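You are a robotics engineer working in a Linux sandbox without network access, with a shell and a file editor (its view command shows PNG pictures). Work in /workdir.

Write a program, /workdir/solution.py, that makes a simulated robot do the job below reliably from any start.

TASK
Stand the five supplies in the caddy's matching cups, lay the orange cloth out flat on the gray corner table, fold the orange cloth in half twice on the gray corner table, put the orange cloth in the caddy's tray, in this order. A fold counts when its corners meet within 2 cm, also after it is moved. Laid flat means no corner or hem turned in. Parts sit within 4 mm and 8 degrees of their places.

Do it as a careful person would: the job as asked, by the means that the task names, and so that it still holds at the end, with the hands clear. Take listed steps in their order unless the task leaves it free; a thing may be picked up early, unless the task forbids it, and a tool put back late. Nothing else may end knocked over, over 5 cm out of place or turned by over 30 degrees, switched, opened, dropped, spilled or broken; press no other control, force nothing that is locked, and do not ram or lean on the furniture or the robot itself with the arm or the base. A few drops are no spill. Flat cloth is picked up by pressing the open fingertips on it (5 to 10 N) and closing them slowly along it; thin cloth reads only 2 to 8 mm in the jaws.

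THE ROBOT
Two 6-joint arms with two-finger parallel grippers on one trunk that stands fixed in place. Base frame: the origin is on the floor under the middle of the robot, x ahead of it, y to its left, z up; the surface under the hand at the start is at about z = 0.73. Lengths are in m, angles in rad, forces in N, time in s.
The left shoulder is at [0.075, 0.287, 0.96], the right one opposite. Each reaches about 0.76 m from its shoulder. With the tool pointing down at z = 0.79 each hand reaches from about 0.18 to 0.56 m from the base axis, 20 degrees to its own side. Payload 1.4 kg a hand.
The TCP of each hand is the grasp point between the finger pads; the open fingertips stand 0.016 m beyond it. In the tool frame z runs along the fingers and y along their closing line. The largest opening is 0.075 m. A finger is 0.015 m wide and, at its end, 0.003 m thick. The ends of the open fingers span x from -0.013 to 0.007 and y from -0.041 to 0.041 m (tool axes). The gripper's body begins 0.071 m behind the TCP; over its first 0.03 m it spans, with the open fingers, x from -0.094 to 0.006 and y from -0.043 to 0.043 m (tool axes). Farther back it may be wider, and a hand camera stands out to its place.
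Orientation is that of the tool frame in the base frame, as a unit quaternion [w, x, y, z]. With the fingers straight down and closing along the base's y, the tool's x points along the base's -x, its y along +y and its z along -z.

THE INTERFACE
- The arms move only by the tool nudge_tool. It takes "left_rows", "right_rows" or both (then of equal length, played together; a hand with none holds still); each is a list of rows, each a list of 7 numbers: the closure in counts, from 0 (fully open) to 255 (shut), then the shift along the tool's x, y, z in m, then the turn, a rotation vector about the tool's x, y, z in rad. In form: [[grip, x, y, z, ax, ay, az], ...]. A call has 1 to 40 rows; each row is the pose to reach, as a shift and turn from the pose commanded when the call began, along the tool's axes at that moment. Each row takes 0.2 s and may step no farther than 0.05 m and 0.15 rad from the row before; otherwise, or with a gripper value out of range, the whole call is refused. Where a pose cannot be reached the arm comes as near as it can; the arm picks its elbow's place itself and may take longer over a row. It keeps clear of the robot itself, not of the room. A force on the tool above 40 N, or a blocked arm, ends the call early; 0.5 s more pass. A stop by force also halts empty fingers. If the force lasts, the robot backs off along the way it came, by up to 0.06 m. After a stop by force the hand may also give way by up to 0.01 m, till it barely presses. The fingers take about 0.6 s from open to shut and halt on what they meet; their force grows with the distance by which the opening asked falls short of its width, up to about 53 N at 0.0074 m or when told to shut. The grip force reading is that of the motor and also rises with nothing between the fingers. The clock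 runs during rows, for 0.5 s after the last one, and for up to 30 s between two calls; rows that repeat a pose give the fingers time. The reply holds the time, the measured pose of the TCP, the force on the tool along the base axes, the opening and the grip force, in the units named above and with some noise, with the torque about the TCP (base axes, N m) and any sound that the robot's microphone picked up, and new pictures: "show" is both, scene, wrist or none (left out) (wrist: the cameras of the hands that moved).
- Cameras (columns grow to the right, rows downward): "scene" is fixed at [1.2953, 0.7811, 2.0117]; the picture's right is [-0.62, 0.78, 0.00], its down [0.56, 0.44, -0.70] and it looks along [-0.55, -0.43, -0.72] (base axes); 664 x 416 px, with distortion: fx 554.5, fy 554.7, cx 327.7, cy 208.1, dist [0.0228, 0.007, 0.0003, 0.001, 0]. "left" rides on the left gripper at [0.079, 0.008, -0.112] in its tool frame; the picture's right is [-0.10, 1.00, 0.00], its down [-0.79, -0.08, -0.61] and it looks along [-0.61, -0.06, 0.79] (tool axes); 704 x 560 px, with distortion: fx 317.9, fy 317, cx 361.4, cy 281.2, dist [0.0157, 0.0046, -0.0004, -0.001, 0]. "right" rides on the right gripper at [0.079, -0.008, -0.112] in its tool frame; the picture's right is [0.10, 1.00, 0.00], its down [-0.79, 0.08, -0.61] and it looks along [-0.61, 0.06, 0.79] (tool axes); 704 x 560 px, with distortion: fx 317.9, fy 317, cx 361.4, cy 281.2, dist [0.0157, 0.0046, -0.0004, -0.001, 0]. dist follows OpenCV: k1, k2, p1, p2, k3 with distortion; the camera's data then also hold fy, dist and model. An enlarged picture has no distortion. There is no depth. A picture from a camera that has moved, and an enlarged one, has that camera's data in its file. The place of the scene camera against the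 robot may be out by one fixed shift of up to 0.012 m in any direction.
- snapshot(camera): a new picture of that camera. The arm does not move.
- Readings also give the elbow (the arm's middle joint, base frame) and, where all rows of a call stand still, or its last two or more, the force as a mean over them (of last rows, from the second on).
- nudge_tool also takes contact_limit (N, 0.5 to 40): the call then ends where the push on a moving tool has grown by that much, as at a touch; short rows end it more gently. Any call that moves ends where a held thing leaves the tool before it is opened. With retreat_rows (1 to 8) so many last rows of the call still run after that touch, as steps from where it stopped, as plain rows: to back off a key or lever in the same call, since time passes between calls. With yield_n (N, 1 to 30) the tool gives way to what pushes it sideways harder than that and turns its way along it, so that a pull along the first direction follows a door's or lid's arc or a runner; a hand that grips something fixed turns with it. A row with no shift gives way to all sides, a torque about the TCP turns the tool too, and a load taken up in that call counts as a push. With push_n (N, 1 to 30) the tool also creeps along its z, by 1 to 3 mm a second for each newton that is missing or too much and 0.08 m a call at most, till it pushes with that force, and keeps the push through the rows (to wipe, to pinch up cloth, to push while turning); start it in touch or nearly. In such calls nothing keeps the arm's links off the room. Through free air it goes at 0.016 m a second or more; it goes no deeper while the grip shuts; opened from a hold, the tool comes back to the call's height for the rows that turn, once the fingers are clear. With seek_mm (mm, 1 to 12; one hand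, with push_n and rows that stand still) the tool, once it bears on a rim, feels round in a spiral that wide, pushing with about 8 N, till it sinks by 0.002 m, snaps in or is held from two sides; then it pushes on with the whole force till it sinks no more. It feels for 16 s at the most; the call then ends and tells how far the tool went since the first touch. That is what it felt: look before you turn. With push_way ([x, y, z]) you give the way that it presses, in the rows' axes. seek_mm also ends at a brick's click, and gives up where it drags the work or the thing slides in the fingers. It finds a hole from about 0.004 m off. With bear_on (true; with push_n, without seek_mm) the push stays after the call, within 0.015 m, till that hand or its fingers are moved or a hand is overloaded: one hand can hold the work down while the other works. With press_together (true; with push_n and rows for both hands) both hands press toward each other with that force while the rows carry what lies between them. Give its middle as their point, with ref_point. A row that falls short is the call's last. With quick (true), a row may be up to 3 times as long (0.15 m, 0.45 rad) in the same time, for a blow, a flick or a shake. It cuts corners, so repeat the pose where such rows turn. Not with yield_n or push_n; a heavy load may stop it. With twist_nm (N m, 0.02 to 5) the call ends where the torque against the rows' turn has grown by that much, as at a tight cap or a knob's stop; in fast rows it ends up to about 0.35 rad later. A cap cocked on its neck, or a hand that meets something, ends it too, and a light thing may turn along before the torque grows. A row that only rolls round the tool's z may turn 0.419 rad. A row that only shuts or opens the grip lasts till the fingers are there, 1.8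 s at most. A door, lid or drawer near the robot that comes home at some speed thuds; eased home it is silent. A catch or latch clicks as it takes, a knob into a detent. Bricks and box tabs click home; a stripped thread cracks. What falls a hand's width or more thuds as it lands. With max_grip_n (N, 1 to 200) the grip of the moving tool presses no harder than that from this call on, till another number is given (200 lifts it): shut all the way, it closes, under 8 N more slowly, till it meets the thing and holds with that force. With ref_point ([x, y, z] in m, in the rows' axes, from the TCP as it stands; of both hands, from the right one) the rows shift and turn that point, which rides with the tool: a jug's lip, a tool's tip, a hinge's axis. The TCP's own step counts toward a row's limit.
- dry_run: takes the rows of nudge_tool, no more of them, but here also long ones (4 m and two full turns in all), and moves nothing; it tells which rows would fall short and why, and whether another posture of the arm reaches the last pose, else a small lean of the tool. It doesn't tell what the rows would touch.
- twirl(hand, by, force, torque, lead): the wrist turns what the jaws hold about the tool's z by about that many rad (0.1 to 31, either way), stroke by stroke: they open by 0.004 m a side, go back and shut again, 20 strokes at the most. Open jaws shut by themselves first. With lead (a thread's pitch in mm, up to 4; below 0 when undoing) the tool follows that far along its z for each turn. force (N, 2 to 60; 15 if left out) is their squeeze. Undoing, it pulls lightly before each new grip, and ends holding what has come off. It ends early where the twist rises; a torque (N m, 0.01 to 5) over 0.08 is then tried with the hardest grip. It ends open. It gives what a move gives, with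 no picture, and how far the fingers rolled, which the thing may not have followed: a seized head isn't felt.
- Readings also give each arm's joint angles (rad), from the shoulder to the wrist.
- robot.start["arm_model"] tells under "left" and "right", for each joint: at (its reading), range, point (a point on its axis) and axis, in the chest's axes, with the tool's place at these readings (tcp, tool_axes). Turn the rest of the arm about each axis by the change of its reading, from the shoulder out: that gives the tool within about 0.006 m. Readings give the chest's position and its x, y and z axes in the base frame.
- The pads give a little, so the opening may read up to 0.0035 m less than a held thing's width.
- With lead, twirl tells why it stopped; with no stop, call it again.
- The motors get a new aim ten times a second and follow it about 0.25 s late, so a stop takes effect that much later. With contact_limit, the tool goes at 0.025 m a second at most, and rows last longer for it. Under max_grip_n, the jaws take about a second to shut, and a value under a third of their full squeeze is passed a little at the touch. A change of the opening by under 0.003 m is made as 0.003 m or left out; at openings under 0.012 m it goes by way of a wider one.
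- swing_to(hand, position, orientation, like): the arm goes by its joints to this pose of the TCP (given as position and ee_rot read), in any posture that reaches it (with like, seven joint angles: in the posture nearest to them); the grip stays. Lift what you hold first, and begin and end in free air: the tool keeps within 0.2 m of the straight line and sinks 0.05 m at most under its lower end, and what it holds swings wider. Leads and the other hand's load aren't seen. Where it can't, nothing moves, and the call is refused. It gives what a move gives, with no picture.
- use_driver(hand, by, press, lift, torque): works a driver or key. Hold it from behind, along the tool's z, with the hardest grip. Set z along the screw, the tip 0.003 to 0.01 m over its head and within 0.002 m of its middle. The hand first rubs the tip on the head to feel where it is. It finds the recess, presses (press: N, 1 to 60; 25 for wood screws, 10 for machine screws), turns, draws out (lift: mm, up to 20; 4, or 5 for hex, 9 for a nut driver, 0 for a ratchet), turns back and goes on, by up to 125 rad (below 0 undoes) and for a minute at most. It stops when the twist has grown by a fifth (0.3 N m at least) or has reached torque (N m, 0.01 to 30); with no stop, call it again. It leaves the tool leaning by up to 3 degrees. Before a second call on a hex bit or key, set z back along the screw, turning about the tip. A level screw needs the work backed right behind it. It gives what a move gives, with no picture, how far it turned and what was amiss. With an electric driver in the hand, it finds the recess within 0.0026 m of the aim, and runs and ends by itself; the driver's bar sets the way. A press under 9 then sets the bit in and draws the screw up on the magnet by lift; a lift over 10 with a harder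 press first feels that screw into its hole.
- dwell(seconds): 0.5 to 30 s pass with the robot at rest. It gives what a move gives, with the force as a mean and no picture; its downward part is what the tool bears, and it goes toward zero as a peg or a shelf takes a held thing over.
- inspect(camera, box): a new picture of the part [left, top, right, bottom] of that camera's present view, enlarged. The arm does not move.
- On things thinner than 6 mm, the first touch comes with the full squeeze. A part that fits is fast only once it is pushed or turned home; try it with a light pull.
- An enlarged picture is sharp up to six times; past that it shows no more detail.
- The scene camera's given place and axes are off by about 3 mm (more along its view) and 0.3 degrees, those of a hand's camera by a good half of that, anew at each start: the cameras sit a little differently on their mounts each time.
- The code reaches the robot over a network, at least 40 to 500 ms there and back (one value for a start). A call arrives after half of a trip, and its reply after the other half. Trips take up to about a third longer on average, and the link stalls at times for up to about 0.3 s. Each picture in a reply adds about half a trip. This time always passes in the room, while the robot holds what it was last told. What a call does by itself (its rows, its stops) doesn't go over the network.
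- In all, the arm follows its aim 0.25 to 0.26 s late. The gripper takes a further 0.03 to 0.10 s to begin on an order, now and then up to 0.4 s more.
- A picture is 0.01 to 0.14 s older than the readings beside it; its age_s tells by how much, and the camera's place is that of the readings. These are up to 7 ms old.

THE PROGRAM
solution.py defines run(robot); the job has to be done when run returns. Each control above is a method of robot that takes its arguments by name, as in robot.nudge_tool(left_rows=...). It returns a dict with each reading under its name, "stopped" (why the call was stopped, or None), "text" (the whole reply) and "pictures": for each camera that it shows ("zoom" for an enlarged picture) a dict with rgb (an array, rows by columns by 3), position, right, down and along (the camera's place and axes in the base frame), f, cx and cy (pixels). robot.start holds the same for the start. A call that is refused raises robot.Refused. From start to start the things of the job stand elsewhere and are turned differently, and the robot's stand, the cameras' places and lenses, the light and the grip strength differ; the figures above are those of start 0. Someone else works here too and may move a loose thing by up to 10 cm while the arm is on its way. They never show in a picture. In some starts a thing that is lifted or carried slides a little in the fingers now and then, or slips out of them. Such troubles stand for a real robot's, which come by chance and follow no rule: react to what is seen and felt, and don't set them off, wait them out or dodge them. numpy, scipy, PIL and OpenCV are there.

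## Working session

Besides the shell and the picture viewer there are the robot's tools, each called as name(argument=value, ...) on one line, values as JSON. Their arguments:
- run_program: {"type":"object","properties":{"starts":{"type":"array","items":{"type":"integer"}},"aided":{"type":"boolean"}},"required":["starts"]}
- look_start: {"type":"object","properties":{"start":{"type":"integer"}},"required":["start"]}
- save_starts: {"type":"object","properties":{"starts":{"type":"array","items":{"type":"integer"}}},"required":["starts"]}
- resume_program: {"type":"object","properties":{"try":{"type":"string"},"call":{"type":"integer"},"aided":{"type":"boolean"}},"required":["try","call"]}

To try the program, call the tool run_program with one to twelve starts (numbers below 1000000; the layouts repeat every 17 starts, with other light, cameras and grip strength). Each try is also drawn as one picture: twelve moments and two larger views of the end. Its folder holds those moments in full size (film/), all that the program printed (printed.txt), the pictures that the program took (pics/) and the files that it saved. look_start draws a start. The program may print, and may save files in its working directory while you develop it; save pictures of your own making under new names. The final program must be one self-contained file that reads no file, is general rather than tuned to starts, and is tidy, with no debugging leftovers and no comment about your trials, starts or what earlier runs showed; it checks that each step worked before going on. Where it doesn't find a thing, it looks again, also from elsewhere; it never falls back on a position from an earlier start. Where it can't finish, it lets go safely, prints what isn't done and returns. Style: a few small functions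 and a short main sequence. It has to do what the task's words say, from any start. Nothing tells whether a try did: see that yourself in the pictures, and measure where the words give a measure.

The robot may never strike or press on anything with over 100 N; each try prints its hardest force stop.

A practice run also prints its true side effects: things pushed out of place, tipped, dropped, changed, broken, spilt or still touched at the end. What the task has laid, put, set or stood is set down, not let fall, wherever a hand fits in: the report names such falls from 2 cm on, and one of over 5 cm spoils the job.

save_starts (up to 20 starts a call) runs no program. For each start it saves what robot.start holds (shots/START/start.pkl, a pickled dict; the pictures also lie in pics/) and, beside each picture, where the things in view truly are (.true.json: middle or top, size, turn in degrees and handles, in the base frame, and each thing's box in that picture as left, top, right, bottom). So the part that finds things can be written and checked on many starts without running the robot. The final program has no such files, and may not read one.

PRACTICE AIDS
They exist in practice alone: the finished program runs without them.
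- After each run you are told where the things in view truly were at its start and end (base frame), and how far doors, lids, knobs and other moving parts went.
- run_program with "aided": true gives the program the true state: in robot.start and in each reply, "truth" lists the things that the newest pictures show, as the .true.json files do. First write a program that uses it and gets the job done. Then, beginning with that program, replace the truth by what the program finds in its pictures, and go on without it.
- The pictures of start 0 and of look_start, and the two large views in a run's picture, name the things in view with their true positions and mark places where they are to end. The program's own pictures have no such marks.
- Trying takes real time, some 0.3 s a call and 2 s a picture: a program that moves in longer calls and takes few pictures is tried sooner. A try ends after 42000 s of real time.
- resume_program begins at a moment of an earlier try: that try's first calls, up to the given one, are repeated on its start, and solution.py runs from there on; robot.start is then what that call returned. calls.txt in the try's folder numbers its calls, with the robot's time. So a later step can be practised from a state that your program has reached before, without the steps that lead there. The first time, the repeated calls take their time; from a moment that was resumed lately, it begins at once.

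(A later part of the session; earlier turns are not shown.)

```bash
cd /workdir; cat dev/dbg.py dev/sup.py; echo ------; cat dev/base19.py; echo -----; cat dev/base21.py; echo ----; cat dev/exp23.py; echo ---; cat dev/exp24.py; echo ---; cat dev/exp25.py; cat dev/b.sh dev/mk.sh
```

```text
# ---- dev helpers
import os,pickle,time
np.set_printoptions(suppress=True,precision=3,linewidth=200)
START=int(os.getcwd().split('start')[-1]) if 'start' in os.getcwd() else 0
DBG=dict(n=0)
def tr(r,name): return next((t for t in r.get('truth',[]) if t['name']==name),None)
def zoom(rig,c,rad,name):
    robot=rig.robot
    if 's' not in DBG: DBG['s']=robot.start['pictures']['scene'] if 'scene' in robot.start.get('pictures',{}) else robot.snapshot(camera='scene')['pictures']['scene']
    p=DBG['s']; d=np.array(c)-p['position']; z=d@p['along']; u=np.array([p['f']*(d@p['right'])/z+p['cx'],p['f']*(d@p['down'])/z+p['cy']]); w=rad*p['f']/z
    H,W=p['rgb'].shape[:2]; u=np.clip(u,[w*1.3,w*.82],[W-1-w*1.3,H-1-w*.82])
    r=robot.inspect(camera='scene',box=[int(b) for b in(u[0]-w*1.3,u[1]-w*.82,u[0]+w*1.3,u[1]+w*.82)])
    DBG['n']+=1; cv2.imwrite('z%02d_%s.jpg'%(DBG['n'],name),r['pictures']['zoom']['rgb'][...,::-1]); return r
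def keep(view,name):
    DBG['n']+=1; cv2.imwrite('z%02d_%s.jpg'%(DBG['n'],name),view.rgb[...,::-1])
def gaps(r):
    t=tr(r,'orange cloth')
    if not t: return None
    C=np.array(t['own_corners']); return [int(1e3*norm(C[i]-C[j])) for i,j in((0,1),(2,3),(1,2),(0,3),(0,2),(1,3))]
_call=Rig.play
def _logged(self,tracks,opening=None,**k):
    r=_call(self,tracks,opening,**k); k.update({a.side+'_rows':t for a,t in tracks.items()}); DBG['c']=DBG.get('c',0)+1; DBG['r']=r
    opts={a:(len(b) if a.endswith('rows') else np.round(b,2).tolist() if isinstance(b,list) else b) for a,b in k.items()}
    extra={a:b for a,b in r.items() if not a.startswith(('left','right','chest','stopped in')) and a not in('t','text','truth','pictures','stopped')}
    with open('trace.txt','a') as f:
        print(DBG['c'],r['t'],opts,*[f"| {a.side[0]} {a.pose[0]} q{a.q.round(2)} w{a.width} F{r[a.side+'_wrist_force']}" for a in self.arms if a.side+'_rows' in k],[l for l in r['text'].split('\n') if not l.startswith(('left_','right_','chest','t:','truth')) and 'png' not in l and 'joints allow' not in l and l] or '',file=f)
    #with open('texts.txt','a') as f: print(DBG['c'],[l for l in r['text'].split('\n') if not l.startswith(('left_','right_','chest','t:','truth'))],'\n',file=f)
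    if r['t']>DBG.get('cap',400): raise TimeUp()
    return r
class TimeUp(Exception): pass
Rig.play=_logged
def dump(view,tag,**k):
    d={a:b for a,b in view.__dict__.items() if a not in('maps','free','whole','rgb','arm')}
    with open('views.pkl','ab') as f: pickle.dump(dict(tag=tag,t=DBG['r']['t'],view=d|dict(arm=view.arm.__dict__),jpg=cv2.imencode('.jpg',view.rgb,[cv2.IMWRITE_JPEG_QUALITY,95])[1],whole=cv2.imencode('.png',view.whole)[1],truth=DBG['r'].get('truth'),**k),f)
NAMES=dict(white='alcohol bottle',purple='glue stick',yellow='grease jar',red='needle tube',blue='oil bottle')
mm=lambda v:np.round(np.array(v)*1e3).astype(int).tolist()
m1=lambda v:np.round(np.array(v)*1e3,1).tolist()
def log(*a):
    with open('log.txt','a') as f: print('%.0f'%DBG['r']['t'],*[str(x).replace(', ',',') for x in a],file=f)
def wrap(name,show,owner=None):
    f=getattr(owner,name) if owner else globals()[name]
    def g(*a,**k):
        r=f(*a,**k); log(name,show(r,*a,**k)); return r
    setattr(owner,name,g) if owner else globals().__setitem__(name,g)
_look=Rig.look
def _l(self,arm):
    v=_look(self,arm); DBG['v']=v; DBG.setdefault('T',{}).update({t['name']:t for t in DBG['r'].get('truth') or []})
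    dump(v,'look',state=self.state.copy(),cov=self.cov.copy(),done=[s.done for s in self.supplies],arms=[dict(a.__dict__) for a in self.arms]); return v
Rig.look=_l
_allows=Rig.allows
def _a(self,paths):
    rows={arm.side+'_rows':arm.rows(arm.readings_for(poses)) for arm,poses in paths.items()}
    try: t=self.robot.dry_run(**rows)['text']
    except self.robot.Refused as e: t='fall short refused '+str(e)
    if 'fall short' in t:
        with open('dry.txt','a') as f: print(DBG['r']['t'],[(a.side,len(p),p[-1][0]) for a,p in paths.items()],t[:130].replace('\n',' '),file=f)
    return 'fall short' not in t
Rig.allows=_a

def _reg(r,rig,s,held0,**k):
    held,c=r; place=in_room(twisted(rig.right.pose,c),held); t=DBG['T'].get(s.name); k=DBG['T'].get('green caddy'); o=''
    if t and k:
        C=(level(k['centre'],TABLE),turn(np.radians(k['yaw'])*UP)); o=f"err{mm(place[:3]-s.in_cup(rig.caddy)[:3]-(t['centre']-s.in_cup(C)[:3]))} tilt {np.degrees(np.arccos(place[5])):.0f}/{t['tilt']}"
    return f"{s.colour} held{mm(held[:3])} {np.degrees(np.arctan2(-held[3],-held[5])):.0f} corr{mm(c[:3])} off{mm(place[:3]-s.half*place[3:]-s.in_cup(rig.caddy)[:3]+s.half*UP)} m{DBG['m']} {o}"
_fit=Supply.fit
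def _f(self,*a): r=_fit(self,*a); DBG['m']=r[1].round(1).tolist(); return r
Supply.fit=_f
_steer=Landing.steer
def _s(self,*shifts): _steer(self,*shifts); DBG.setdefault('st',[]).append(('W' if len(shifts[0])==2 else '')+','.join(map(str,mm(self.off)))+'/%.0f'%self.arm.push)
Landing.steer=_s
wrap('aim',lambda r,l,h:(len(DBG.get('st',[])),DBG.pop('st',[0])[-1:]),Landing); wrap('enter',lambda r,l:(bool(r),' '.join(DBG.pop('st',[]))),Landing); wrap('rest',lambda r,l:' '.join(DBG.pop('st',[])),Landing)
wrap('regard',_reg); wrap('take',lambda r,rig,s,g,o:(s.colour,r is not None and mm(r[:3]),rig.right.width)); wrap('put',lambda r,rig,s,h,g,*a:(s.colour,g,bool(s.done)))
wrap('survey',lambda r,rig,*a:[(s.colour,s.place is not None and int(s.place[5]>.9)) for s in rig.supplies if not s.done]); wrap('check_cups',lambda r,rig:[bool(s.done) for s in rig.supplies])
def begin(robot):
    rig=Rig(robot); rig.set_fingers(rig.arms,0); park(rig,*rig.arms)
    for arm in rig.arms: calibrate(rig,arm); park(rig,arm)
    return rig
def run_supplies(robot):
    rig=begin(robot)
    try: stand_supplies(rig)
    except Failed as e: print(e)
    park(rig,rig.right)
------
def show_cloth(rig,cloth,name): log(name,'sides',mm(cloth.sides),'mid',mm(cloth.middle[:2]),'yaw %.0f'%np.degrees(cloth.yaw))
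_mv=Hold.move
def _m(self,stops,**k):
    st=_mv(self,stops,**k)
    if st: log('MOVE',st[:70])
    return st
Hold.move=_m
def place_cloth(rig,cloth,goal,yaw,within,name):
    for _ in range(2):
        if norm((cloth.middle-goal)[:2])<within and abs(cloth.yaw-yaw)<.17: break
        slide(rig,cloth,goal,yaw); cloth=see_cloth(rig,goal)
    return cloth
def corners(rig,name,c,rad=.15):
    t=tr(zoom(rig,c,rad,name),'orange cloth'); DBG['C']=np.array(t['own_corners']) if t else DBG['C']; DBG['top']=t and mm(t['top_z']-TABLE); return DBG['C']
def pairs(rig,name,c):
    C=corners(rig,name,c,.17); log(name,[mm((C[i]-C[j])[:2]) for i,j in((1,2),(0,3))],'top',DBG['top']); return C
def show(rig,name,c,R=np.eye(3)):
    C=corners(rig,name,c,.11); m=C.mean(0); m[2]=TABLE; log(name,'=%d'%(1e3*max(norm(a-b) for a in C for b in C)),[mm((C[i]-m)@R) for i in(0,3,1,2)],'top',DBG['top']); return C
D=np.radians; YY=np.array([0,1.,0])
class Grip(Hold):
    stretch=0
    def carrying(s,middle,heading,height):
        half=(s.span/2+s.stretch)*way(heading); return s.poses((middle-half,middle+half),heading,height,1.2)
    def pinch(s,opening,force,turns=((0,1),)):
        rig=s.rig; above=lambda h,I=(0,1):{s.arms[i]:tip_at(s.spots[i],s.axes[i],h) for i in I}; go=lambda hs,I,**k:rig.move({s.arms[i]:[above(h)[s.arms[i]] for h in hs] for i in I},**k)
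        for I in turns:
            arms=[s.arms[i] for i in I]
            for i in I: s.arms[i].opening=opening[i]
            go((.035,.016),I,step=.02); rig.settle(above(.012,I),.0025,4)
            if len(I)==1: rig.look(arms[0])
            note=[go((0,),I,step=.004) or '']
            for _ in range(4):
                rig.press(arms,force); note.append([round(a.push) for a in arms])
                if not _: note.append([mm(fingertip(s.arms[i].pose)-level(s.spots[i],TABLE)) for i in I])
                r=rig.set_fingers(arms,0,1,max_grip_n=25); note.append(m1([a.width for a in arms]))
                if not r['stopped']: rig.press(arms,-force); break
                note.append('STOP')
                for a in arms: a.opening=max(a.width-.004,0)
            rig.set_fingers(arms,0,2,max_grip_n=200); log(' pinch',*note,m1([a.width for a in arms]))
        s.spots=[fingertip(a.pose) for a in s.arms]; s.span=norm((s.spots[0]-s.spots[-1])[:2]); s.room=Room(rig,.025); go((.03,),(0,1),step=.012)
    def pitched(s,middle,height,angles,heading=np.pi/2):
        half=(s.span/2+s.stretch)*way(heading); s.got=[]; out=[]
        for arm,point,axes,angle in zip(s.arms,(middle-half,middle+half),s.axes,angles):
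            for less in np.arange(1,-.01,-.05):
                pose=tip_at(point,arm.leaned(tip_at(point,turn(less*angle*YY)@axes,height))[1],height); x,_,z=pose[0]+pose[1]@CAMERA
                if arm.reaches(pose,.08) and s.room.gap(pose)>.004 and (x>.205 or z>.89): break
            else: log('no pose',arm.side,mm(point),mm(height)); raise Failed('pitched')
            out.append(pose); s.got.append(round(np.degrees(turn_of(pose[1]@axes.T)[1])))
        return out
    def lay(s,end,heading,onward,run_up,floor,length,roll=0):
        rig=s.rig; middle,start,hang=np.mean(s.spots,0),end-(length+run_up)*onward,length+.033+8*floor
        at=(lambda p,H,h,t:s.pitched(p,h,[t*roll]*2,H)) if roll else (lambda p,H,h,t:s.carrying(p,H,h))
        stops=[s.carrying(middle,s.heading,h) for h in(hang/2,hang)]+[s.carrying(middle+t*(start-middle),s.heading+t*(heading-s.heading),hang) for t in(.25,.5,.75,1,1)]
        down=[at(end-t*length*onward,heading,floor+.012+t*(length-.024),r) for t,r in((1,0),(.57,.2),(.14,.8),(0,1))]
        s.move(stops,step=.025); s.onward=onward
        s.move(down,step=.015); rig.settle(dict(zip(s.arms,at(end,heading,floor+(.009 if roll else .005),1))),.004,1); s.ends=[fingertip(a.pose) for a in s.arms]
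    def let_go(s,opening,slip):
        rig=s.rig; now=[a.pose for a in s.arms]; rig.set_fingers(s.arms,opening,3)
        if slip: s.move([[a.leaned((p+slip*s.onward+.002*UP,ax)) for a,(p,ax) in zip(s.arms,now)]],step=.005)
        rig.set_fingers(s.arms,.028,2); s.move([[a.leaned((a.pose[0]-.03*a.pose[1][:,2]+up*UP,a.pose[1])) for a in s.arms] for up in(.003,.06)],step=.015); park(rig,*s.arms)
def drape(rig,cloth,inset,end,roll,slip):
    C=cloth.corners; ahead=unit(C[1]-C[0]+C[2]-C[3]); v=np.cross(UP,ahead); a=(C[0]+C[1])/2; b=(C[2]+C[3])/2
    h=Grip(rig,(rig.right,rig.left),[a+.012*v,b-inset*v],heading_of(v)); h.stretch=-.0005; h.approach()
    for i,arm in enumerate(h.arms):
        view=rig.look(arm); pair,out=((C[3],C[2]),v) if i else((C[0],C[1]),-v); e=[corner_in(view,c,unit(out+k*ahead)) for c,k in zip(pair,(-1,1))]
        if e[0] is not None and e[1] is not None: h.spots[i]=(e[0]+e[1])/2-(.012,inset)[i]*out
        h.spots[i]=h.spots[i]-.001*ahead
    T0=corners(rig,'flat',cloth.middle,.2); h.pinch((.04,.04),8); [rig.look(a) for a in h.arms]; T=corners(rig,'drawn',cloth.middle,.2); log(' drawn',mm((T-T0)[[1,2,0,3]]@ahead))
    h.lay(end,np.pi/2,way(0),.04,0,.147,roll); log(' rolled',h.got); h.let_go(*slip); pairs(rig,'fold1',end-[.07,0,0]); return h
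def turned(rig,cloth,goal,spin):
    slide(rig,cloth,goal,spin); return see_cloth(rig,goal)
def to_strip(rig,x,inset,roll,slip):
    for s in rig.supplies: s.done=True
    cloth=see_cloth(rig,[.5,.33]); y0=np.clip(caddy_left(rig)+.085,.09,.155)
    cloth=place_cloth(rig,cloth,np.array([.41,y0+.14,TABLE]),0,.035,'slid'); park(rig,rig.left)
    drape(rig,cloth,inset,np.array([.41,y0+.135,TABLE]),roll,slip)
    cloth=see_cloth(rig,[.35,y0+.135]); show_cloth(rig,cloth,'one'); goal=np.array([x,y0+.077,TABLE]); cloth=turned(rig,cloth,goal,-np.pi/2)
    if cloth.sides[0]<.2: raise Failed('not turned')
    cloth=place_cloth(rig,cloth,goal,0,.025,'slid'); park(rig,rig.left); return cloth,y0
-----
def from_above(rig,arm,point,heading):
    visit(rig,arm,(look_at(point,heading,tilt,.27,.25) for tilt in(.05,.2,.35,.5,.65))); return rig.look(arm)
def mv(rig,paths,**k):
    st=rig.move(paths,**k)
    if st: log('MOVE',st[:90])
def ends(rig,cloth,depth,loop):
    C=cloth.corners; ex=unit(C[1]-C[0]+C[2]-C[3]); ey=np.cross(UP,ex); T=corners(rig,'before',C[3],.1); rig.left.opening=0
    e=corner_in(from_above(rig,rig.left,C[3],heading_of(ex)-D(45)),C[3],-unit(ex-ey)); note=[e is not None and mm((e-C[3])[:2])]; e=C[3] if e is None else e
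    note+=[[mm((t-e)[:2]) for t in T[[0,3,1,2]] if norm(t-e)<.08],'width',mm((e-C[0])@ey)]; f=C[0]+ey*np.clip((e-C[0])@ey-.152,-.004,.012)
    rig.move({rig.left:[rig.left.leaned(tip_at(e+[0,.07,0],hand_axes(heading_of(ex)-D(55),.7),.16))]})
    h=Grip(rig,(rig.right,rig.left),[f+loop*(ex+ey),e+depth*(ex-ey)],heading_of(ey)); h.styles=[(D(55)-np.pi/2,.75),(-D(45)-np.pi/2,.75)]; h.stretch=-.0015; h.approach()
    log(' seen',*note); h.pinch((.056,.055),8); h.depth=depth; return h
def flip(rig,h,short,release):
    A,B=[1,2],[0,3]; C=corners(rig,'up',h.spots[1],.12); f=fingertip(rig.left.pose); log('up',[mm(C[i]-f) for i in A],'span',mm(h.span)); [rig.look(a) for a in h.arms]
    mid=np.mean(h.spots,0); at=lambda m,z,t:h.pitched(m,z,(t*D(60),t*D(65))); X=lambda x:np.array([x,mid[1],TABLE]); h.onward=way(0)
    h.move([at(X(mid[0]),.08,.2),at(X(.28),.13,.3),at(X(.255),.15,.45),at(X(.255),.15,.45),at(X(.30),.135,.6)],step=.02)
    C=corners(rig,'apex',X(.4),.15); b=C[B].mean(0); [rig.look(a) for a in h.arms]; end=level(b,TABLE)-[h.depth+short,h.depth+h.span/2+h.stretch,0]
    h.move([at(end-[.095,0,0],.105,.85),at(end-[.045,0,0],.06,1),at(end-[.012,0,0],.025,1)],step=.015); rig.settle(dict(zip(h.arms,at(end,.016,1))),.003,3); h.move([at(end,.012,1)],step=.005)
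    C=corners(rig,'down',b,.1); log('down',h.got,'B',mm(b[:2]),'A',[mm(C[i]-b) for i in A],'B',[mm((C[i]-b)[:2]) for i in B])
    h.let_go(*release); return end-[.05,0,0]
def near_edge(cloth):
    ahead=way(cloth.yaw); aside=np.cross(UP,ahead); u,v=(cloth.points-cloth.middle)@ahead,(cloth.points-cloth.middle)@aside; bins=np.arange(-.05,.051,.01)
    slope,offset=np.polyfit(bins,[u[abs(v-b)<.003].min() for b in bins],1); near=u-offset-slope*v<.025
    return [cloth.middle+(offset+slope*e)*ahead+e*aside for e in(v[near].min(),v[near].max())]
def sense(arm): return -np.sign(arm.shoulder[1])
def jaw_axes(arm,yaw,slope,swing=.61):
    s=sense(arm); return turn(yaw*UP)@turn([0,slope,0])@turn(s*swing*UP)@np.array([[0,0,1],[-s,0,0],[0,-s,0]])
def jaw_tip(arm,opening): return np.array([.005,sense(arm)*(opening/2+.003),FINGERTIP])
def tip_of(arm): return arm.pose[0]+arm.pose[1]@jaw_tip(arm,arm.width)
def jaw_at(room,arm,point,height,yaw,slope,opening):
    for swing,more in itertools.product((.61,.52,.7,.43),[0]+sorted(np.arange(.55,1.65,.07)-slope,key=abs)):
        axes=jaw_axes(arm,yaw,slope+more,swing); pose=level(point,TABLE+height)-axes@jaw_tip(arm,opening),axes; x,_,z=(pose[0]+np.array([CAMERA,[0,0,-.15]])@axes.T).T
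        if ((x>.205)|(z>.9)).all() and room.gap(raised(pose,.003))>0 and arm.reaches(pose,.05): DBG['g'+arm.side[0]]=round(np.degrees(slope+more)); return pose
    log('no jaw pose',arm.side,mm(point[:2]),mm(height),round(np.degrees(yaw))); raise Failed('jaw')
class Clamp:
    OPEN=.05
    def __init__(s,rig,cloth,slope,depth,inset,grip,press,tag):
        s.rig,s.slope,s.depth,s.grip,s.press,s.tag=rig,slope,depth,grip,press,tag; R,L=s.arms=rig.right,rig.left; r,l=near_edge(cloth); aside=unit(l-r); s.yaw=heading_of(aside)-np.pi/2; s.ahead=way(s.yaw); s.room=Room(rig,s.OPEN)
        log(' nose',mm(r[:2]),mm(l[:2]),'len',mm(((cloth.points-r)@s.ahead).max())); s.C0=corners(rig,tag+'0',cloth.middle,.12)
        pin=stance(s.room,L,l-.04*aside+.075*s.ahead,s.yaw-np.pi/2,.6,.006); L.opening=.03
        mv(rig,{L:L.route(raised(pin,.03),TABLE+.14)},step=.045); rig.settle({L:raised(pin,.008)},.004,2); mv(rig,{L:[pin]},step=.004); rig.press([L],4)
        s.scoop(R,r+inset*aside,True); rig.press([L],-4); mv(rig,{L:[raised(L.pose,.025),raised(L.pose,.06)]},step=.02)
        s.scoop(L,l-inset*aside,False); s.room=Room(rig,.02); tips=[tip_of(a) for a in s.arms]; s.mid=np.mean(tips,0); s.span=norm((tips[1]-tips[0])[:2]); s.yaw=heading_of(tips[1]-tips[0])-np.pi/2; s.twist=heading_of(s.ahead)-s.yaw
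    def scoop(s,arm,nose,first):
        rig=s.rig; at=lambda d,h,w=s.OPEN:jaw_at(s.room,arm,nose+d*s.ahead,h,s.yaw,s.slope,w); arm.opening=s.OPEN; other=rig.left if first else rig.right
        mv(rig,{arm:arm.route(at(-.03,.04),TABLE+.16) if first else [at(-.03,.06),at(-.03,.04)]},step=.04); rig.settle({arm:at(-.02,.007)},.003,3); rig.look(arm); mv(rig,{arm:[at(-.018,0)]},step=.004)
        if s.press: opts=dict(push_n=s.press,push_way=(-UP@arm.pose[1]).tolist()); rig.play({arm:[arm.reading]*3},**opts)
        else: opts={}; rig.press([arm],2.5)
        h=tip_of(arm)[2]-TABLE; mv(rig,{arm:[at(s.depth,h)]},step=.005,**opts); t=tip_of(arm); f=round(arm.push); rig.look(arm); first and rig.look(other); C=corners(rig,s.tag+'in',nose,.07)
        if not s.press: rig.press([arm],-2.5)
        d=(t-nose)@s.ahead; rig.play({arm:arm.readings_for([at(d+k*.0006,h+.002*k,w) for k,w in enumerate((.05,.042,.034,.026,.018),1)])},.018); r=rig.set_fingers([arm],0,1,max_grip_n=s.grip); rig.set_fingers([arm],0,2)
        rig.look(arm); corners(rig,s.tag+'shut',nose,.07); log(' scoop',arm.side[0],DBG['g'+arm.side[0]],'h',mm(h),'tip',mm(t-level(nose,TABLE)),f,'moved',mm((C-s.C0).mean(0)[:2]),'w',m1(arm.width),mm(tip_of(arm)-level(nose,TABLE)),r['stopped'] and 'STOP' or '')
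    def poses(s,mid,height,yaw,slope,opening=.004):
        return [jaw_at(s.room,a,mid-sense(a)*(s.span/2-.0005)*way(yaw+np.pi/2),height,yaw+s.twist,slope,opening) for a in s.arms]
    def move(s,stops,**k): mv(s.rig,dict(zip(s.arms,map(list,zip(*stops)))),**k)
    def lay(s,nose,yaw,floor,run_up,steep,last):
        rig=s.rig; ahead=way(yaw); length=.151-s.depth; end=nose+s.depth*ahead; start=end+(length+run_up)*ahead; hang=length+.03+8*floor
        s.move([s.poses(s.mid+.03*s.ahead,hang/2,s.yaw,(s.slope+steep)/2),s.poses(s.mid+.06*s.ahead,hang,s.yaw,steep)]+[s.poses(s.mid+.06*s.ahead+t*(start-s.mid-.06*s.ahead),hang,s.yaw+t*(yaw-s.yaw),steep) for t in(.25,.5,.75,1,1)],step=.02)
        C=corners(rig,s.tag+'hang',level(start,TABLE+.08),.14); log(' hang',DBG['gr'],DBG['gl'],m1([a.width for a in s.arms]),[mm((c-tip_of(rig.left))@turn(yaw*UP)) for c in C[[0,3,1,2]]]); [rig.look(a) for a in s.arms]
        s.move([s.poses(end+t*length*ahead,floor+.012+t*(length-.024),yaw,last+t*(steep-last)) for t in(1,.57,.14,0)],step=.015); rig.settle(dict(zip(s.arms,s.poses(end,floor+.006,yaw,last))),.004,1)
        show(rig,s.tag+'held',nose+.075*ahead,turn(yaw*UP)); s.out=-ahead; log(' laid',DBG['gr'],DBG['gl'])
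    def let_go(s,rise):
        rig=s.rig; now=[(tip_of(a),a.pose[1]) for a in s.arms]; at=lambda d,w:[(p+d*(s.out+rise*UP)-ax@jaw_tip(a,w),ax) for a,(p,ax) in zip(s.arms,now)]
        rig.play({a:a.readings_for([at(0,w)[i] for w in(.014,.024,.034)]) for i,a in enumerate(s.arms)},.034); s.move([at(.03,.034)],step=.005)
        s.move([[a.leaned((a.pose[0]+.008*s.out+up*UP,a.pose[1])) for a in s.arms] for up in(.02,.13)],step=.03); s.move([[a.leaned((level(a.pose[0],.93)+[.03,-.05*sense(a),0],hand_axes(sense(a)*.9,.4))) for a in s.arms]],step=.04); park(rig,*s.arms)
def scoop_spot(rig,y,slope):
    room=Room(rig,.05)
    for dy,x in sorted(itertools.product(np.arange(0,.17,.02),(.505,.48,.53,.455)),key=lambda o:o[0]+.5*abs(o[1]-.505)):
        goal=np.array([x,y+dy,TABLE])
        with contextlib.suppress(Failed):
            if all(norm(jaw_at(room,a,goal+turn(.1*UP)@[u,-sense(a)*v,0],0,.1+w,slope,.05)[1]-jaw_axes(a,.1+w,slope)).max()<.08 for a in rig.arms for u in(-.11,-.04) for v in(.04,.07) for w in(0,)): log('spot',mm(goal[:2]),mm(dy)); return goal
    log('no spot'); return np.array([.505,y,TABLE])
----
def run_cloth(robot,k):
    rig=begin(robot); one=(('A',.04,.046),('S',.04,.04))[k%4==3]; two=(('A',.04,.046),('B',.04,.046),('C',.044,.046))[k%3]; wide=(.024,.04)[k//3%2]; depth=(.024,.03)[k//6]
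    log('one',one[0],'two',two[0],'release',mm(wide),'depth',mm(depth))
    cloth,y0=to_strip(rig,[one,('A',.046,.05)]); end=np.array([.428,y0+.065,TABLE])
    drape(rig,cloth,2,[two,('A',.057,.057),('C',.075,.075)],end,0,41,(wide,.03,.15))
    cloth=see_cloth(rig,end+[.07,0,0]); show_cloth(rig,cloth,'packet'); o,a=rig.caddy
    goal=scoop_spot(rig,cloth.middle[1],D(37))
    if goal[1]-cloth.middle[1]>.01: cloth=turned(rig,cloth,goal,.05)
    c=Clamp(rig,cloth,D(37),depth,.02,200,2,'a'); w=heading_of(a[:,1]); w=min(w,max(.03,w-.2))
    c.lay(o+a@[0,-.035,0]-.068*way(w),w,FLOOR,.015,D(55),D(52)); c.let_go(.6); show(rig,'tray',o+a@[0,-.035,0])
def run(robot):
    DBG['cap']=430
    try: run_cloth(robot,START//17)
    except (TimeUp,Failed) as e: print('ended',repr(e))
---
def run(robot):
    DBG['cap']=330
    try:
        rig=resumed(robot); cloth=see_cloth(rig,[.45,.22]); show_cloth(rig,cloth,'one'); cloth=stage(rig,cloth)
        f=Flip(rig,cloth,D(38),.03,.04); f.enter(.04,.008,.028,.027,.02,.004); f.flip(.1,D(97),.002,.016); f.let_go(.022,.04)
    except (TimeUp,Failed) as e: print('ended',repr(e))
---
def run(robot):
    DBG['cap']=400
    try:
        rig=resumed(robot); cloth=see_cloth(rig,[.44,.25]); show(rig,'packet',cloth.middle); c=Carry(rig,cloth,.042); c.to_tray(.05,D(35),D(45)); c.let_go(.04)
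    except (TimeUp,Failed) as e: print('ended',repr(e))
# usage: sh dev/b.sh STATE_RUN FILES...
cd /workdir; sh dev/mk.sh; S=$1; shift; cat dev/prog.py dev/dbg.py dev/sup.py dev/base19.py dev/base21.py dev/base23.py > solution.py; [ $S != - ] && python dev/state.py $S >> solution.py; for f in "$@"; do cat dev/$f.py >> solution.py; done; python dev/lint.py solution.py
#!/bin/bash
cd /workdir; cat src/[a-z]_*.py > dev/prog.py
```

```bash
cd /workdir; cat src/b_find.py | head -70; cat src/c_plan.py src/d_supplies.py
```

```text
# ---------------------------------------------------------------- finding the supplies

BEVEL = .001


class Supply:
    """A round body with a cap. Its place is six numbers: its middle, then its axis toward the cap."""

    def __init__(self, name, colour, length, radius, seam, cap_radius, grip):
        self.name, self.colour, self.radius, self.half = name, colour, radius, length / 2
        self.seam, self.grip = seam - self.half, grip - self.half
        self.sections = ([(-self.half, self.half, radius)] if cap_radius == radius else
                         [(-self.half, self.seam, radius), (self.seam, self.half, cap_radius)])
        self.place, self.done = None, False

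    def resting(self, point, heading=None, z=TABLE + .003):
        """Its place when it stands at the point, or lies there with its cap toward `heading`."""
        return np.r_[level(point, z + self.half), UP] if heading is None else np.r_[level(point, z + self.radius), way(heading)]

    def in_cup(self, caddy):
        return self.resting(caddy[0] + caddy[1] @ [CUPS[self.colour][0], CUP_ROW, 0], z=TABLE + FLOOR)

    def surface(self, place):
        """Points that cover its sides."""
        out = np.array([way(angle) for angle in np.arange(16) * np.pi / 8])
        points = [h * UP + radius * out for low, high, radius in self.sections for h in np.linspace(low, high, 2 + int((high - low) / .006))]
        return place[:3] + np.concatenate(points) @ body_axes(place).T

    def outline(self, places, eye):
        """For each place, the silhouette of each section as a loop of points."""
        middle, axis = places[:, None, :3], unit(places[:, None, 3:])
        along = ((eye - middle) * axis).sum(2, keepdims=True)
        near = eye - middle - along * axis
        arc, side, loops = np.linspace(-.9, .9, 9)[:, None], np.linspace(.07, .93, 7)[:, None], []
        for low, high, radius in self.sections:
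            edge = np.arccos(np.minimum(radius / norm(near), 1))[..., None]
            end = lambda faces_eye: np.where(faces_eye, np.pi - (np.pi - edge) * arc, edge * arc)
            angle = np.concatenate([end(along < low), edge + 0 * side, end(along > high)[:, ::-1], 0 * side - edge], 1)
            low, high = (at + sign * BEVEL * np.minimum(1, abs(along - at) / norm(near)[..., None]) for at, sign in ((low, 1), (high, -1)))
            height = low + (high - low) * np.r_[0 * arc, side, 0 * arc + 1, side[::-1]]
            loops.append(middle + height * axis + radius * (np.cos(angle) * unit(near) + np.sin(angle) * np.cross(axis, unit(near))))
        return np.stack(loops, 1)

    def match(self, view, places, blur):
        """How well the view's colours and edges bear out each place: up to 1, and 0 where nothing can be seen."""
        layers = view.layers(self.colour, blur)
        loops = view.project(self.outline(places, view.eye))
        along = np.roll(loops, -1, 2) - np.roll(loops, 1, 2)
        out = unit(along)[..., ::-1] * [-1, 1] * blur
        core = (loops + loops.mean(2, keepdims=True)) / 2
        inner, outer, core, free = (cv2.remap(image, np.float32(at).reshape(len(places), -1, 2), None, cv2.INTER_LINEAR) for image, at in
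                                    ((layers, loops - out), (layers, loops + out), (layers, core), (view.free, loops)))
        step = norm(inner[..., :3] - outer[..., :3])
        value = .45 * step / (step + 25) + .5 * (inner[..., 3] - outer[..., 3]) + .3 * core[..., 3] - .25
        weight = norm(along).reshape(len(places), -1)
        return 2 * (value * weight * free).sum(1) / weight.sum(1)

    def fit(self, views, place, cov, blurs):
        """The place near the given one that fits the views best, and its match in each."""
        prior = np.linalg.inv(cov)

        def score(places, step):
            off = places - place
            return sum(self.match(view, places, blurs[step]) for view in views) - .004 * (off @ prior * off).sum(1)

        found = cross_entropy(score, place, cov, [.0002] * 3 + [.003] * 3, len(blurs), 400)
        root, loops = np.linalg.cholesky(prior).T, lambda view, x: view.project(self.outline(x[None], view.eye))[0]
        for reach in 4, 3, 2:


# ---------------------------------------------------------------- planning the grips

def in_hand(pose, place):
    return np.r_[(place[:3] - pose[0]) @ pose[1], place[3:] @ pose[1]]


def in_room(pose, held):
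    return np.r_[pose[0] + pose[1] @ held[:3], pose[1] @ held[3:]]


def holding(place, held, spin):
    """The hand's pose when a supply that sits at `held` in the tool frame is at `place`, spun so far about its axis."""
    axes = body_axes(place) @ turn(spin * UP) @ frame_of(held[3:], [0, 1, 0]).T
    return place[:3] - axes @ held[:3], axes


def holdings(place, held):
    """The ways to hold it there: all round if it stands, else from above."""
    if place[5] > .9:
        return [holding(place, held, spin) for spin in np.arange(24) * np.pi / 12]
    return [min((holding(place, held, spin) for spin in (0, np.pi)), key=lambda pose: pose[1][2, 2])]


class Room:
    """What stands on the table, for a hand with the given opening to keep clear of."""

    def __init__(self, rig, opening, besides=None):
        (origin, axes), (x, y) = rig.caddy, PLATE
        corners = np.array([(-x, -y), (x, -y), (x, TRAY_END), (-x, TRAY_END), (-x, -y), (-x, CUP_ROW), (x, CUP_ROW)])
        walls = np.concatenate([np.linspace(corners[k], corners[k + 1], 30) for k in (0, 1, 2, 3, 5)])
        self.supplies = [s.surface(s.in_cup(rig.caddy) if s.done else s.place) for s in rig.supplies
                         if s is not besides and (s.done or s.place is not None)]
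        self.points = np.concatenate([rig.soft, origin + np.c_[walls, np.full(len(walls), RIM - .004)] @ axes.T, *self.supplies])
        self.give = .02 * (np.arange(len(self.points)) < len(rig.soft))
        parts = hand_parts(opening)
        self.faces = [np.unique(ConvexHull(part).equations.round(5), axis=0) for part in parts]
        self.corners = np.concatenate(parts[2:])

    def gap(self, pose):
        """The least gap between the hand and the table or anything on it."""
        p, axes = pose
        near = norm(self.points - p) < .25
        local = np.c_[(self.points[near] - p) @ axes, np.ones(near.sum())].T
        gaps = [((faces @ local).max(0) + self.give[near]).min(initial=1) for faces in self.faces]
        return min(*gaps, p[2] + (self.corners @ axes[2]).min() - TABLE - .008)


class Planner:
    """Chooses how the right hand takes one supply and where it sets it down, clear of everything else."""

    def __init__(self, rig, supply):
        self.rig, self.supply, self.opening = rig, supply, 2 * supply.radius + .016
        self.room, (origin, axes) = Room(rig, self.opening, supply), rig.caddy
        spots = origin + np.array([(0, -.035, 0), (-.04, -.045, 0), (.04, -.045, 0), (0, 0, 0), (0, -.07, 0)]) @ axes.T
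        self.spots = [spot for spot in spots if all(norm((other - spot)[:, :2]).min() > .06 for other in self.room.supplies)]

    def cost(self, pose):
        p, axes = pose
        reach = [norm((point - self.rig.right.shoulder)[:2]) for point in (p, p - .2 * axes[:, 2])]
        if reach[1] > max(.44, reach[0] + .02):  # the wrist would swing out over unseen ground
            return np.inf
        roll = 1 - axes[:2, 0] @ unit((self.rig.right.shoulder - p)[:2])
        return (max(0, .012 - self.room.gap(pose)) / .004) ** 2 + 6 * (1 + axes[2, 2]) + .3 * roll + 3 * apart((p, self.rig.right.pose[1]), pose)

    def cheapest(self, options, limit):
        """Of options that are tuples of poses, the cheapest one under the limit that the arm can reach."""
        arm = self.rig.right
        for cost, poses in sorted(((sum(map(self.cost, poses)), poses) for poses in options), key=lambda o: o[0]):
            if cost >= limit:
                break
            if all(arm.reaches(raised(pose, up)) for pose in poses for up in (.035, 0)):
                if all(self.rig.allows({arm: arm.route(pose, TRANSIT)}) for pose in poses):
                    return cost, poses[0]
        return np.inf, None

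    def grips(self, place, angle, along):
        """Poses that grip the supply `along` its axis from its middle, with the fingers at this angle to it."""
        axis = np.array([-np.sin(angle), 0, -np.cos(angle)])
        return [raised(pose, .005 * (place[5] <= .9)) for pose in holdings(place, np.r_[-along * axis, axis])]

    def releases(self, goal, held):
        supply, floor = self.supply, TABLE + FLOOR
        if goal == 'cup':
            return [(pose,) for pose in holdings(supply.in_cup(self.rig.caddy), held)]
        if goal == 'stand':
            return [(pose,) for spot in self.spots for pose in holdings(supply.resting(spot, z=floor), held)]
        places = [supply.resting(spot, heading, floor) for spot in self.spots for heading in np.arange(12) * np.pi / 6]
        return [(*holdings(place, held), *self.grips(place, -.8, supply.grip)) for place in places]

    def plan(self):
        """Cost, grip and goal: straight to the cup, else stood in the tray, else laid there the right way round."""
        supply, best = self.supply, (np.inf, None, None)
        if supply.place[5] > .9:
            upright = [(angle, supply.grip) for angle in (0, .15, .3, .45, -.2, .6, .75)]
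            stages = ('cup', upright, 0), ('stand', upright, 10)
        else:
            across = [(side * np.pi / 2 + tilt, along) for tilt in (0, .25, -.25, .5) for side in (1, -1) for along in (0, .015, -.015)]
            stages = ('stand', [(angle, supply.grip) for angle in (-.8, -.72, -.88)], 0), ('lay', across, 8)
        for goal, choices, detour in stages:
            for angle, along in choices:
                limit = min(best[0], 60) - detour
                taking, grip = self.cheapest(zip(self.grips(supply.place, angle, along)), limit)
                if grip:
                    leaving, release = self.cheapest(self.releases(goal, in_hand(grip, supply.place)), limit - taking)
                    if release:
                        best = taking + leaving + detour, grip, goal
        return best


# ---------------------------------------------------------------- standing the supplies in their cups

def following(pose, old, new):
    """The pose moved along with a supply that goes from the old place to the new one."""
    swing = turn(np.cross(old[3:], new[3:]))
    return new[:3] + swing @ (pose[0] - old[:3]), swing @ pose[1]


def holds(arm, supply):
    return abs(arm.width - 2 * supply.radius + .001) < .005


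def take(rig, supply, grip, opening):
    """Checks the supply's place from close by and grips it. Returns where it sits in the hand, or None."""
    arm, old = rig.right, supply.place
    arm.opening, heading = opening, heading_of(-grip[1][:, 0])
    radial, tilt = heading_of(grip[0] - arm.shoulder), np.clip(np.arcsin(-grip[1][2, 0]), 0, .2)
    visit(rig, arm, (look_at(level(old, max(old[2], TABLE + .03)), h, tilt + more, .24, .3)
                     for h in (heading, radial) for more in (0, .15, .3, .45)))
    place, (match,) = supply.checked([rig.look(arm)], old)
    supply.place = place if match > (.6 if supply.colour == 'white' else .7) else None
    if supply.place is None or place[3:] @ old[3:] < .95:
        return None
    grip = following(grip, old, place)
    rig.move({arm: [arm.leaned((level(grip[0], TABLE + .13), grip[1])), raised(grip, .04)]})
    rig.settle({arm: raised(grip, .04)}, .004, 2)
    rig.move({arm: [grip]}, step=.012)
    rig.settle({arm: grip}, .003, 3)
    held = in_hand(arm.pose, place) * [1, 0, 1, 1, 0, 1]
    rig.set_fingers([arm], 0, max_grip_n=45)
    supply.place = None
    return held if holds(arm, supply) else None


def watch(rig, point):
    """Sets the left hand where its camera sees the point aslant from the left."""
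    rig.left.opening, heading = 0, heading_of(rig.caddy[1][:, 1])
    visit(rig, rig.left, (look_at(point, heading + swing, tilt, distance, .33)
                          for distance in (.42, .47, .37) for swing in (-.95, -1.2, -.7, -1.5) for tilt in (.55, .7, .4)))


def sighted(rig, supply, held):
    """The views of the watching and the carrying hand, with their poses refined by the caddy."""
    views = rig.look(rig.left), rig.look(rig.right)
    rig.cov[:3, :3] += np.diag([.002, .002, .01]) ** 2  # a touch shifts the caddy
    sight_caddy(rig, views, [supply.surface(in_room(rig.right.pose, held))])
    return views


def regard(rig, supply, held):
    """Looks at the supply in the hand with both cameras. Returns where it now sits and the correction of the hand's pose."""
    side, own = sighted(rig, supply, held)
    expected = in_room(own.pose, held)
    nearer = [points for s in rig.supplies if s.done for points in [s.surface(s.in_cup(rig.caddy))]
              if norm(points.mean(0) - side.eye) < norm(expected[:3] - side.eye)]
    views, fits = [own.without([], hand=False), side.without(nearer + rig.right.shapes())], []
    for wide in .6, 2.5:
        spread = np.kron(np.eye(2), own.pose[1]) * [.003 * wide, .0015, .005 * wide, .06 * wide, .015, .06 * wide]
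        place, matches = supply.fit(views, in_room(own.pose, held), spread @ spread.T, (6, 4, 4, 3, 2, 2))
        fits.append((matches.sum() - .05 * wide, in_hand(own.pose, place)))
    return max(fits, key=lambda fit: fit[0])[1], own.correction


class Landing:
    """The last centimetres of the held supply's way to its seat."""

    def __init__(self, rig, supply, held, correction, seat):
        self.rig, self.arm, self.supply, self.held, self.correction, self.seat = rig, rig.right, supply, held, correction, seat
        self.owed = 0.  # how far the hand has been sent down without going

    @property
    def foot(self):
        place = in_room(twisted(self.arm.pose, self.correction), self.held)
        return place[:3] - self.supply.half * place[3:]

    @property
    def off(self):
        """From where the foot belongs to where it is."""
        return self.foot - self.seat[:3] + self.supply.half * self.seat[3:]

    def steer(self, *shifts):
        self.rig.play({self.arm: [self.arm.steering(self.foot, shift) for shift in shifts]})

    @property
    def borne(self):
        return self.owed > .02 or self.owed > .003 and self.arm.push > 2.5

    def aim(self, height):
        """Sinks to just over this height above the seat, closing in on the middle meanwhile."""
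        for _ in range(6):
            gap = self.off[2] - height
            if norm(self.off[:2]) < .002 and gap < .007:
                return
            shift = level(-self.off, -np.clip(.6 * (gap - .003), 0, .008) if gap > .001 else .006)
            self.steer(shift / 2, shift)

    def sink(self, stroke):
        before = self.off[2]
        self.steer(-stroke / 2 * UP, -stroke * UP)
        self.owed = max(self.owed + stroke + 2 * (self.off[2] - before), 0)

    def enter(self):
        """Lowers it into its cup, sliding it about under a light push if it rests on the rim. Tells whether it went in."""
        self.aim(RIM - FLOOR)
        for spot in [np.zeros(3)] + [radius * way(angle) for radius in (.0035, .007) for angle in np.arange(7) * np.pi / 3.5]:
            for _ in range(12 if not spot.any() else 3):
                miss, before = (spot - self.off)[:2], self.off[2]
                if before < .01:
                    return True
                if norm(miss) > .0012 and before > .0135:
                    self.steer(miss * (1 + .7 * self.borne))
                    self.owed = max(self.owed + 2 * min(self.off[2] - before + .001, 0), 0)
                elif self.borne:
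                    break
                if not self.borne:
                    self.sink(.005)
        return self.off[2] < .01

    def rest(self):
        """Goes down till it is there or something bears it, and takes the push off."""
        for _ in range(12):
            if self.off[2] > -.007 and not self.borne:
                self.sink(np.clip(self.off[2], .003, .007))
        self.steer(np.clip(self.arm.push / 450, .002, .01) * UP)


def insert(rig, supply, held, correction, release):
    """Stands the supply in its cup, looking anew if it stays on the rim. Returns where it then sits in the hand."""
    arm, depth = rig.right, RIM - FLOOR
    for _ in range(3):
        if (release[1] @ held[3:])[2] < .93 or not holds(arm, supply):
            break
        upright = twisted(following(release, in_room(release, held), supply.in_cup(rig.caddy)), -correction)
        rig.move({arm: [raised(upright, depth + .026), raised(upright, depth + .016)]}, step=.02)
        landing = Landing(rig, supply, held, sighted(rig, supply, held)[1].correction, supply.in_cup(rig.caddy))
        if norm(landing.off[:2]) < .015 and holds(arm, supply):
            supply.done = landing.enter()
            if supply.done:
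                landing.rest()
                break
        rig.move({arm: [raised(arm.pose, .02 + landing.owed), arm.leaned(raised(upright, .07 + landing.owed))]}, step=.015)
        held, correction = regard(rig, supply, held)
    return held


def set_down(rig, supply, held, correction, release, seat):
    """Lowers the supply to a seat on a flat surface."""
    arm, release = rig.right, twisted(following(release, in_room(release, held), seat), -correction)
    rig.move({arm: [raised(release, .03), raised(release, .018)]}, step=.02)
    rig.settle({arm: raised(release, .012)}, .004, 2)
    Landing(rig, supply, held, correction, seat).rest()
    supply.place = seat if holds(arm, supply) else None


def put(rig, supply, held, goal, grip):
    """Carries the supply to its cup or the tray; the tray also takes what will not go in its cup, else it goes back."""
    arm, goals, home = rig.right, ['cup', 'cup', 'stand', 'stand', 'lay'], in_room(grip, held)
    for goal in goals[goals.index(goal):]:
        planner = Planner(rig, supply)
        release = holds(arm, supply) and planner.cheapest(planner.releases(goal, held), 99)[1]
        if not release:
            continue
        rig.move({arm: arm.route(arm.leaned(raised(release, .06)), TRANSIT)})
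        seat, correction, caddy = in_room(release, held), np.zeros(6), rig.caddy
        if goal == 'lay':
            sight_caddy(rig, [rig.look(arm)], [supply.surface(in_room(arm.pose, held))])
        elif holds(arm, supply):
            watch(rig, seat[:3] + .01 * UP)
            held, correction = regard(rig, supply, held)
        as_planned = goal == 'lay' or apart(caddy, rig.caddy) < .015 and (release[1] @ held[3:])[2] > .97
        if as_planned and holds(arm, supply):
            if goal != 'cup':
                return set_down(rig, supply, held, correction, release, np.r_[seat[:3] + rig.caddy[0] - caddy[0], seat[3:]])
            held = insert(rig, supply, held, correction, release)
            if supply.done:
                return
        park(rig, rig.left)
    if holds(arm, supply):
        rig.move({arm: arm.route(arm.leaned(raised(grip, .06)), TRANSIT)})
        set_down(rig, supply, held, np.zeros(6), grip, home)


def let_go(rig, opening):
    """Opens the right hand gently, draws it straight up and takes the left one out of its way."""
    arm = rig.right
    arm.opening = min(arm.width, opening)
    rig.set_fingers([arm], opening, 3)
    rig.move({arm: [arm.leaned(raised(arm.pose, .05))]}, step=.015)
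    if rig.left.pose[0][1] < .35:
        park(rig, rig.left)


def view_caddy(rig):
    """Views of the caddy from two sides by the right hand, by which its place is refined."""
    arm, (origin, axes), views = rig.right, rig.caddy, []
    arm.opening, point = 0, origin + .03 * axes[:, 1]
    for swings in (.4, .2, 0), (-.4, -.6, -.2):
        if visit(rig, arm, (look_at(point, heading_of(axes[:, 1]) + swing, tilt, .35) for swing in swings for tilt in (.3, .5, .1))):
            views.append(rig.look(arm))
    if not views or not sight_caddy(rig, views):
        calibrate(rig, arm)
    return views


def check_cups(rig):
    """Notes which supplies truly stand in their cups; of a white one in the shade only the cap stands out."""
    views = view_caddy(rig)
    for supply in rig.supplies:
        seat = supply.in_cup(rig.caddy)
        place, matches = supply.checked(views, seat)
        cap = max(sample(view.colour('white'), view.project(place[None, :3] + supply.half * UP))[0] for view in views)
        supply.done = norm(place[:3] - seat[:3]) < .008 and (matches.max() > .4 or supply.colour == 'white' and cap > .3)


def stand_supplies(rig):
    """Brings every supply to its cup, the standing and easy ones first."""
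    last_seen = None
    for _ in range(22):
        if all(s.done for s in rig.supplies):
            check_cups(rig)
        if any(not s.done and s.place is None for s in rig.supplies):
            survey(rig, last_seen)
        plans = []
        for supply in sorted((s for s in rig.supplies if not s.done and s.place is not None), key=lambda s: s.place[5] < .9):
            planner = Planner(rig, supply)
            plans.append((*planner.plan(), supply, planner.opening))
            if plans[-1][0] < 5:
                break
        cost, grip, goal, supply, opening = min(plans, key=lambda plan: plan[0], default=[None] * 5)
        if not grip:
            break
        last_seen = supply.place[:3]
        held = take(rig, supply, grip, opening)
        if held is not None:
            put(rig, supply, held, goal, rig.right.pose)
        let_go(rig, opening)
    missing = [s.name for s in rig.supplies if not s.done]
    if missing:
        raise Failed('not in their cups: ' + ', '.join(missing))
```

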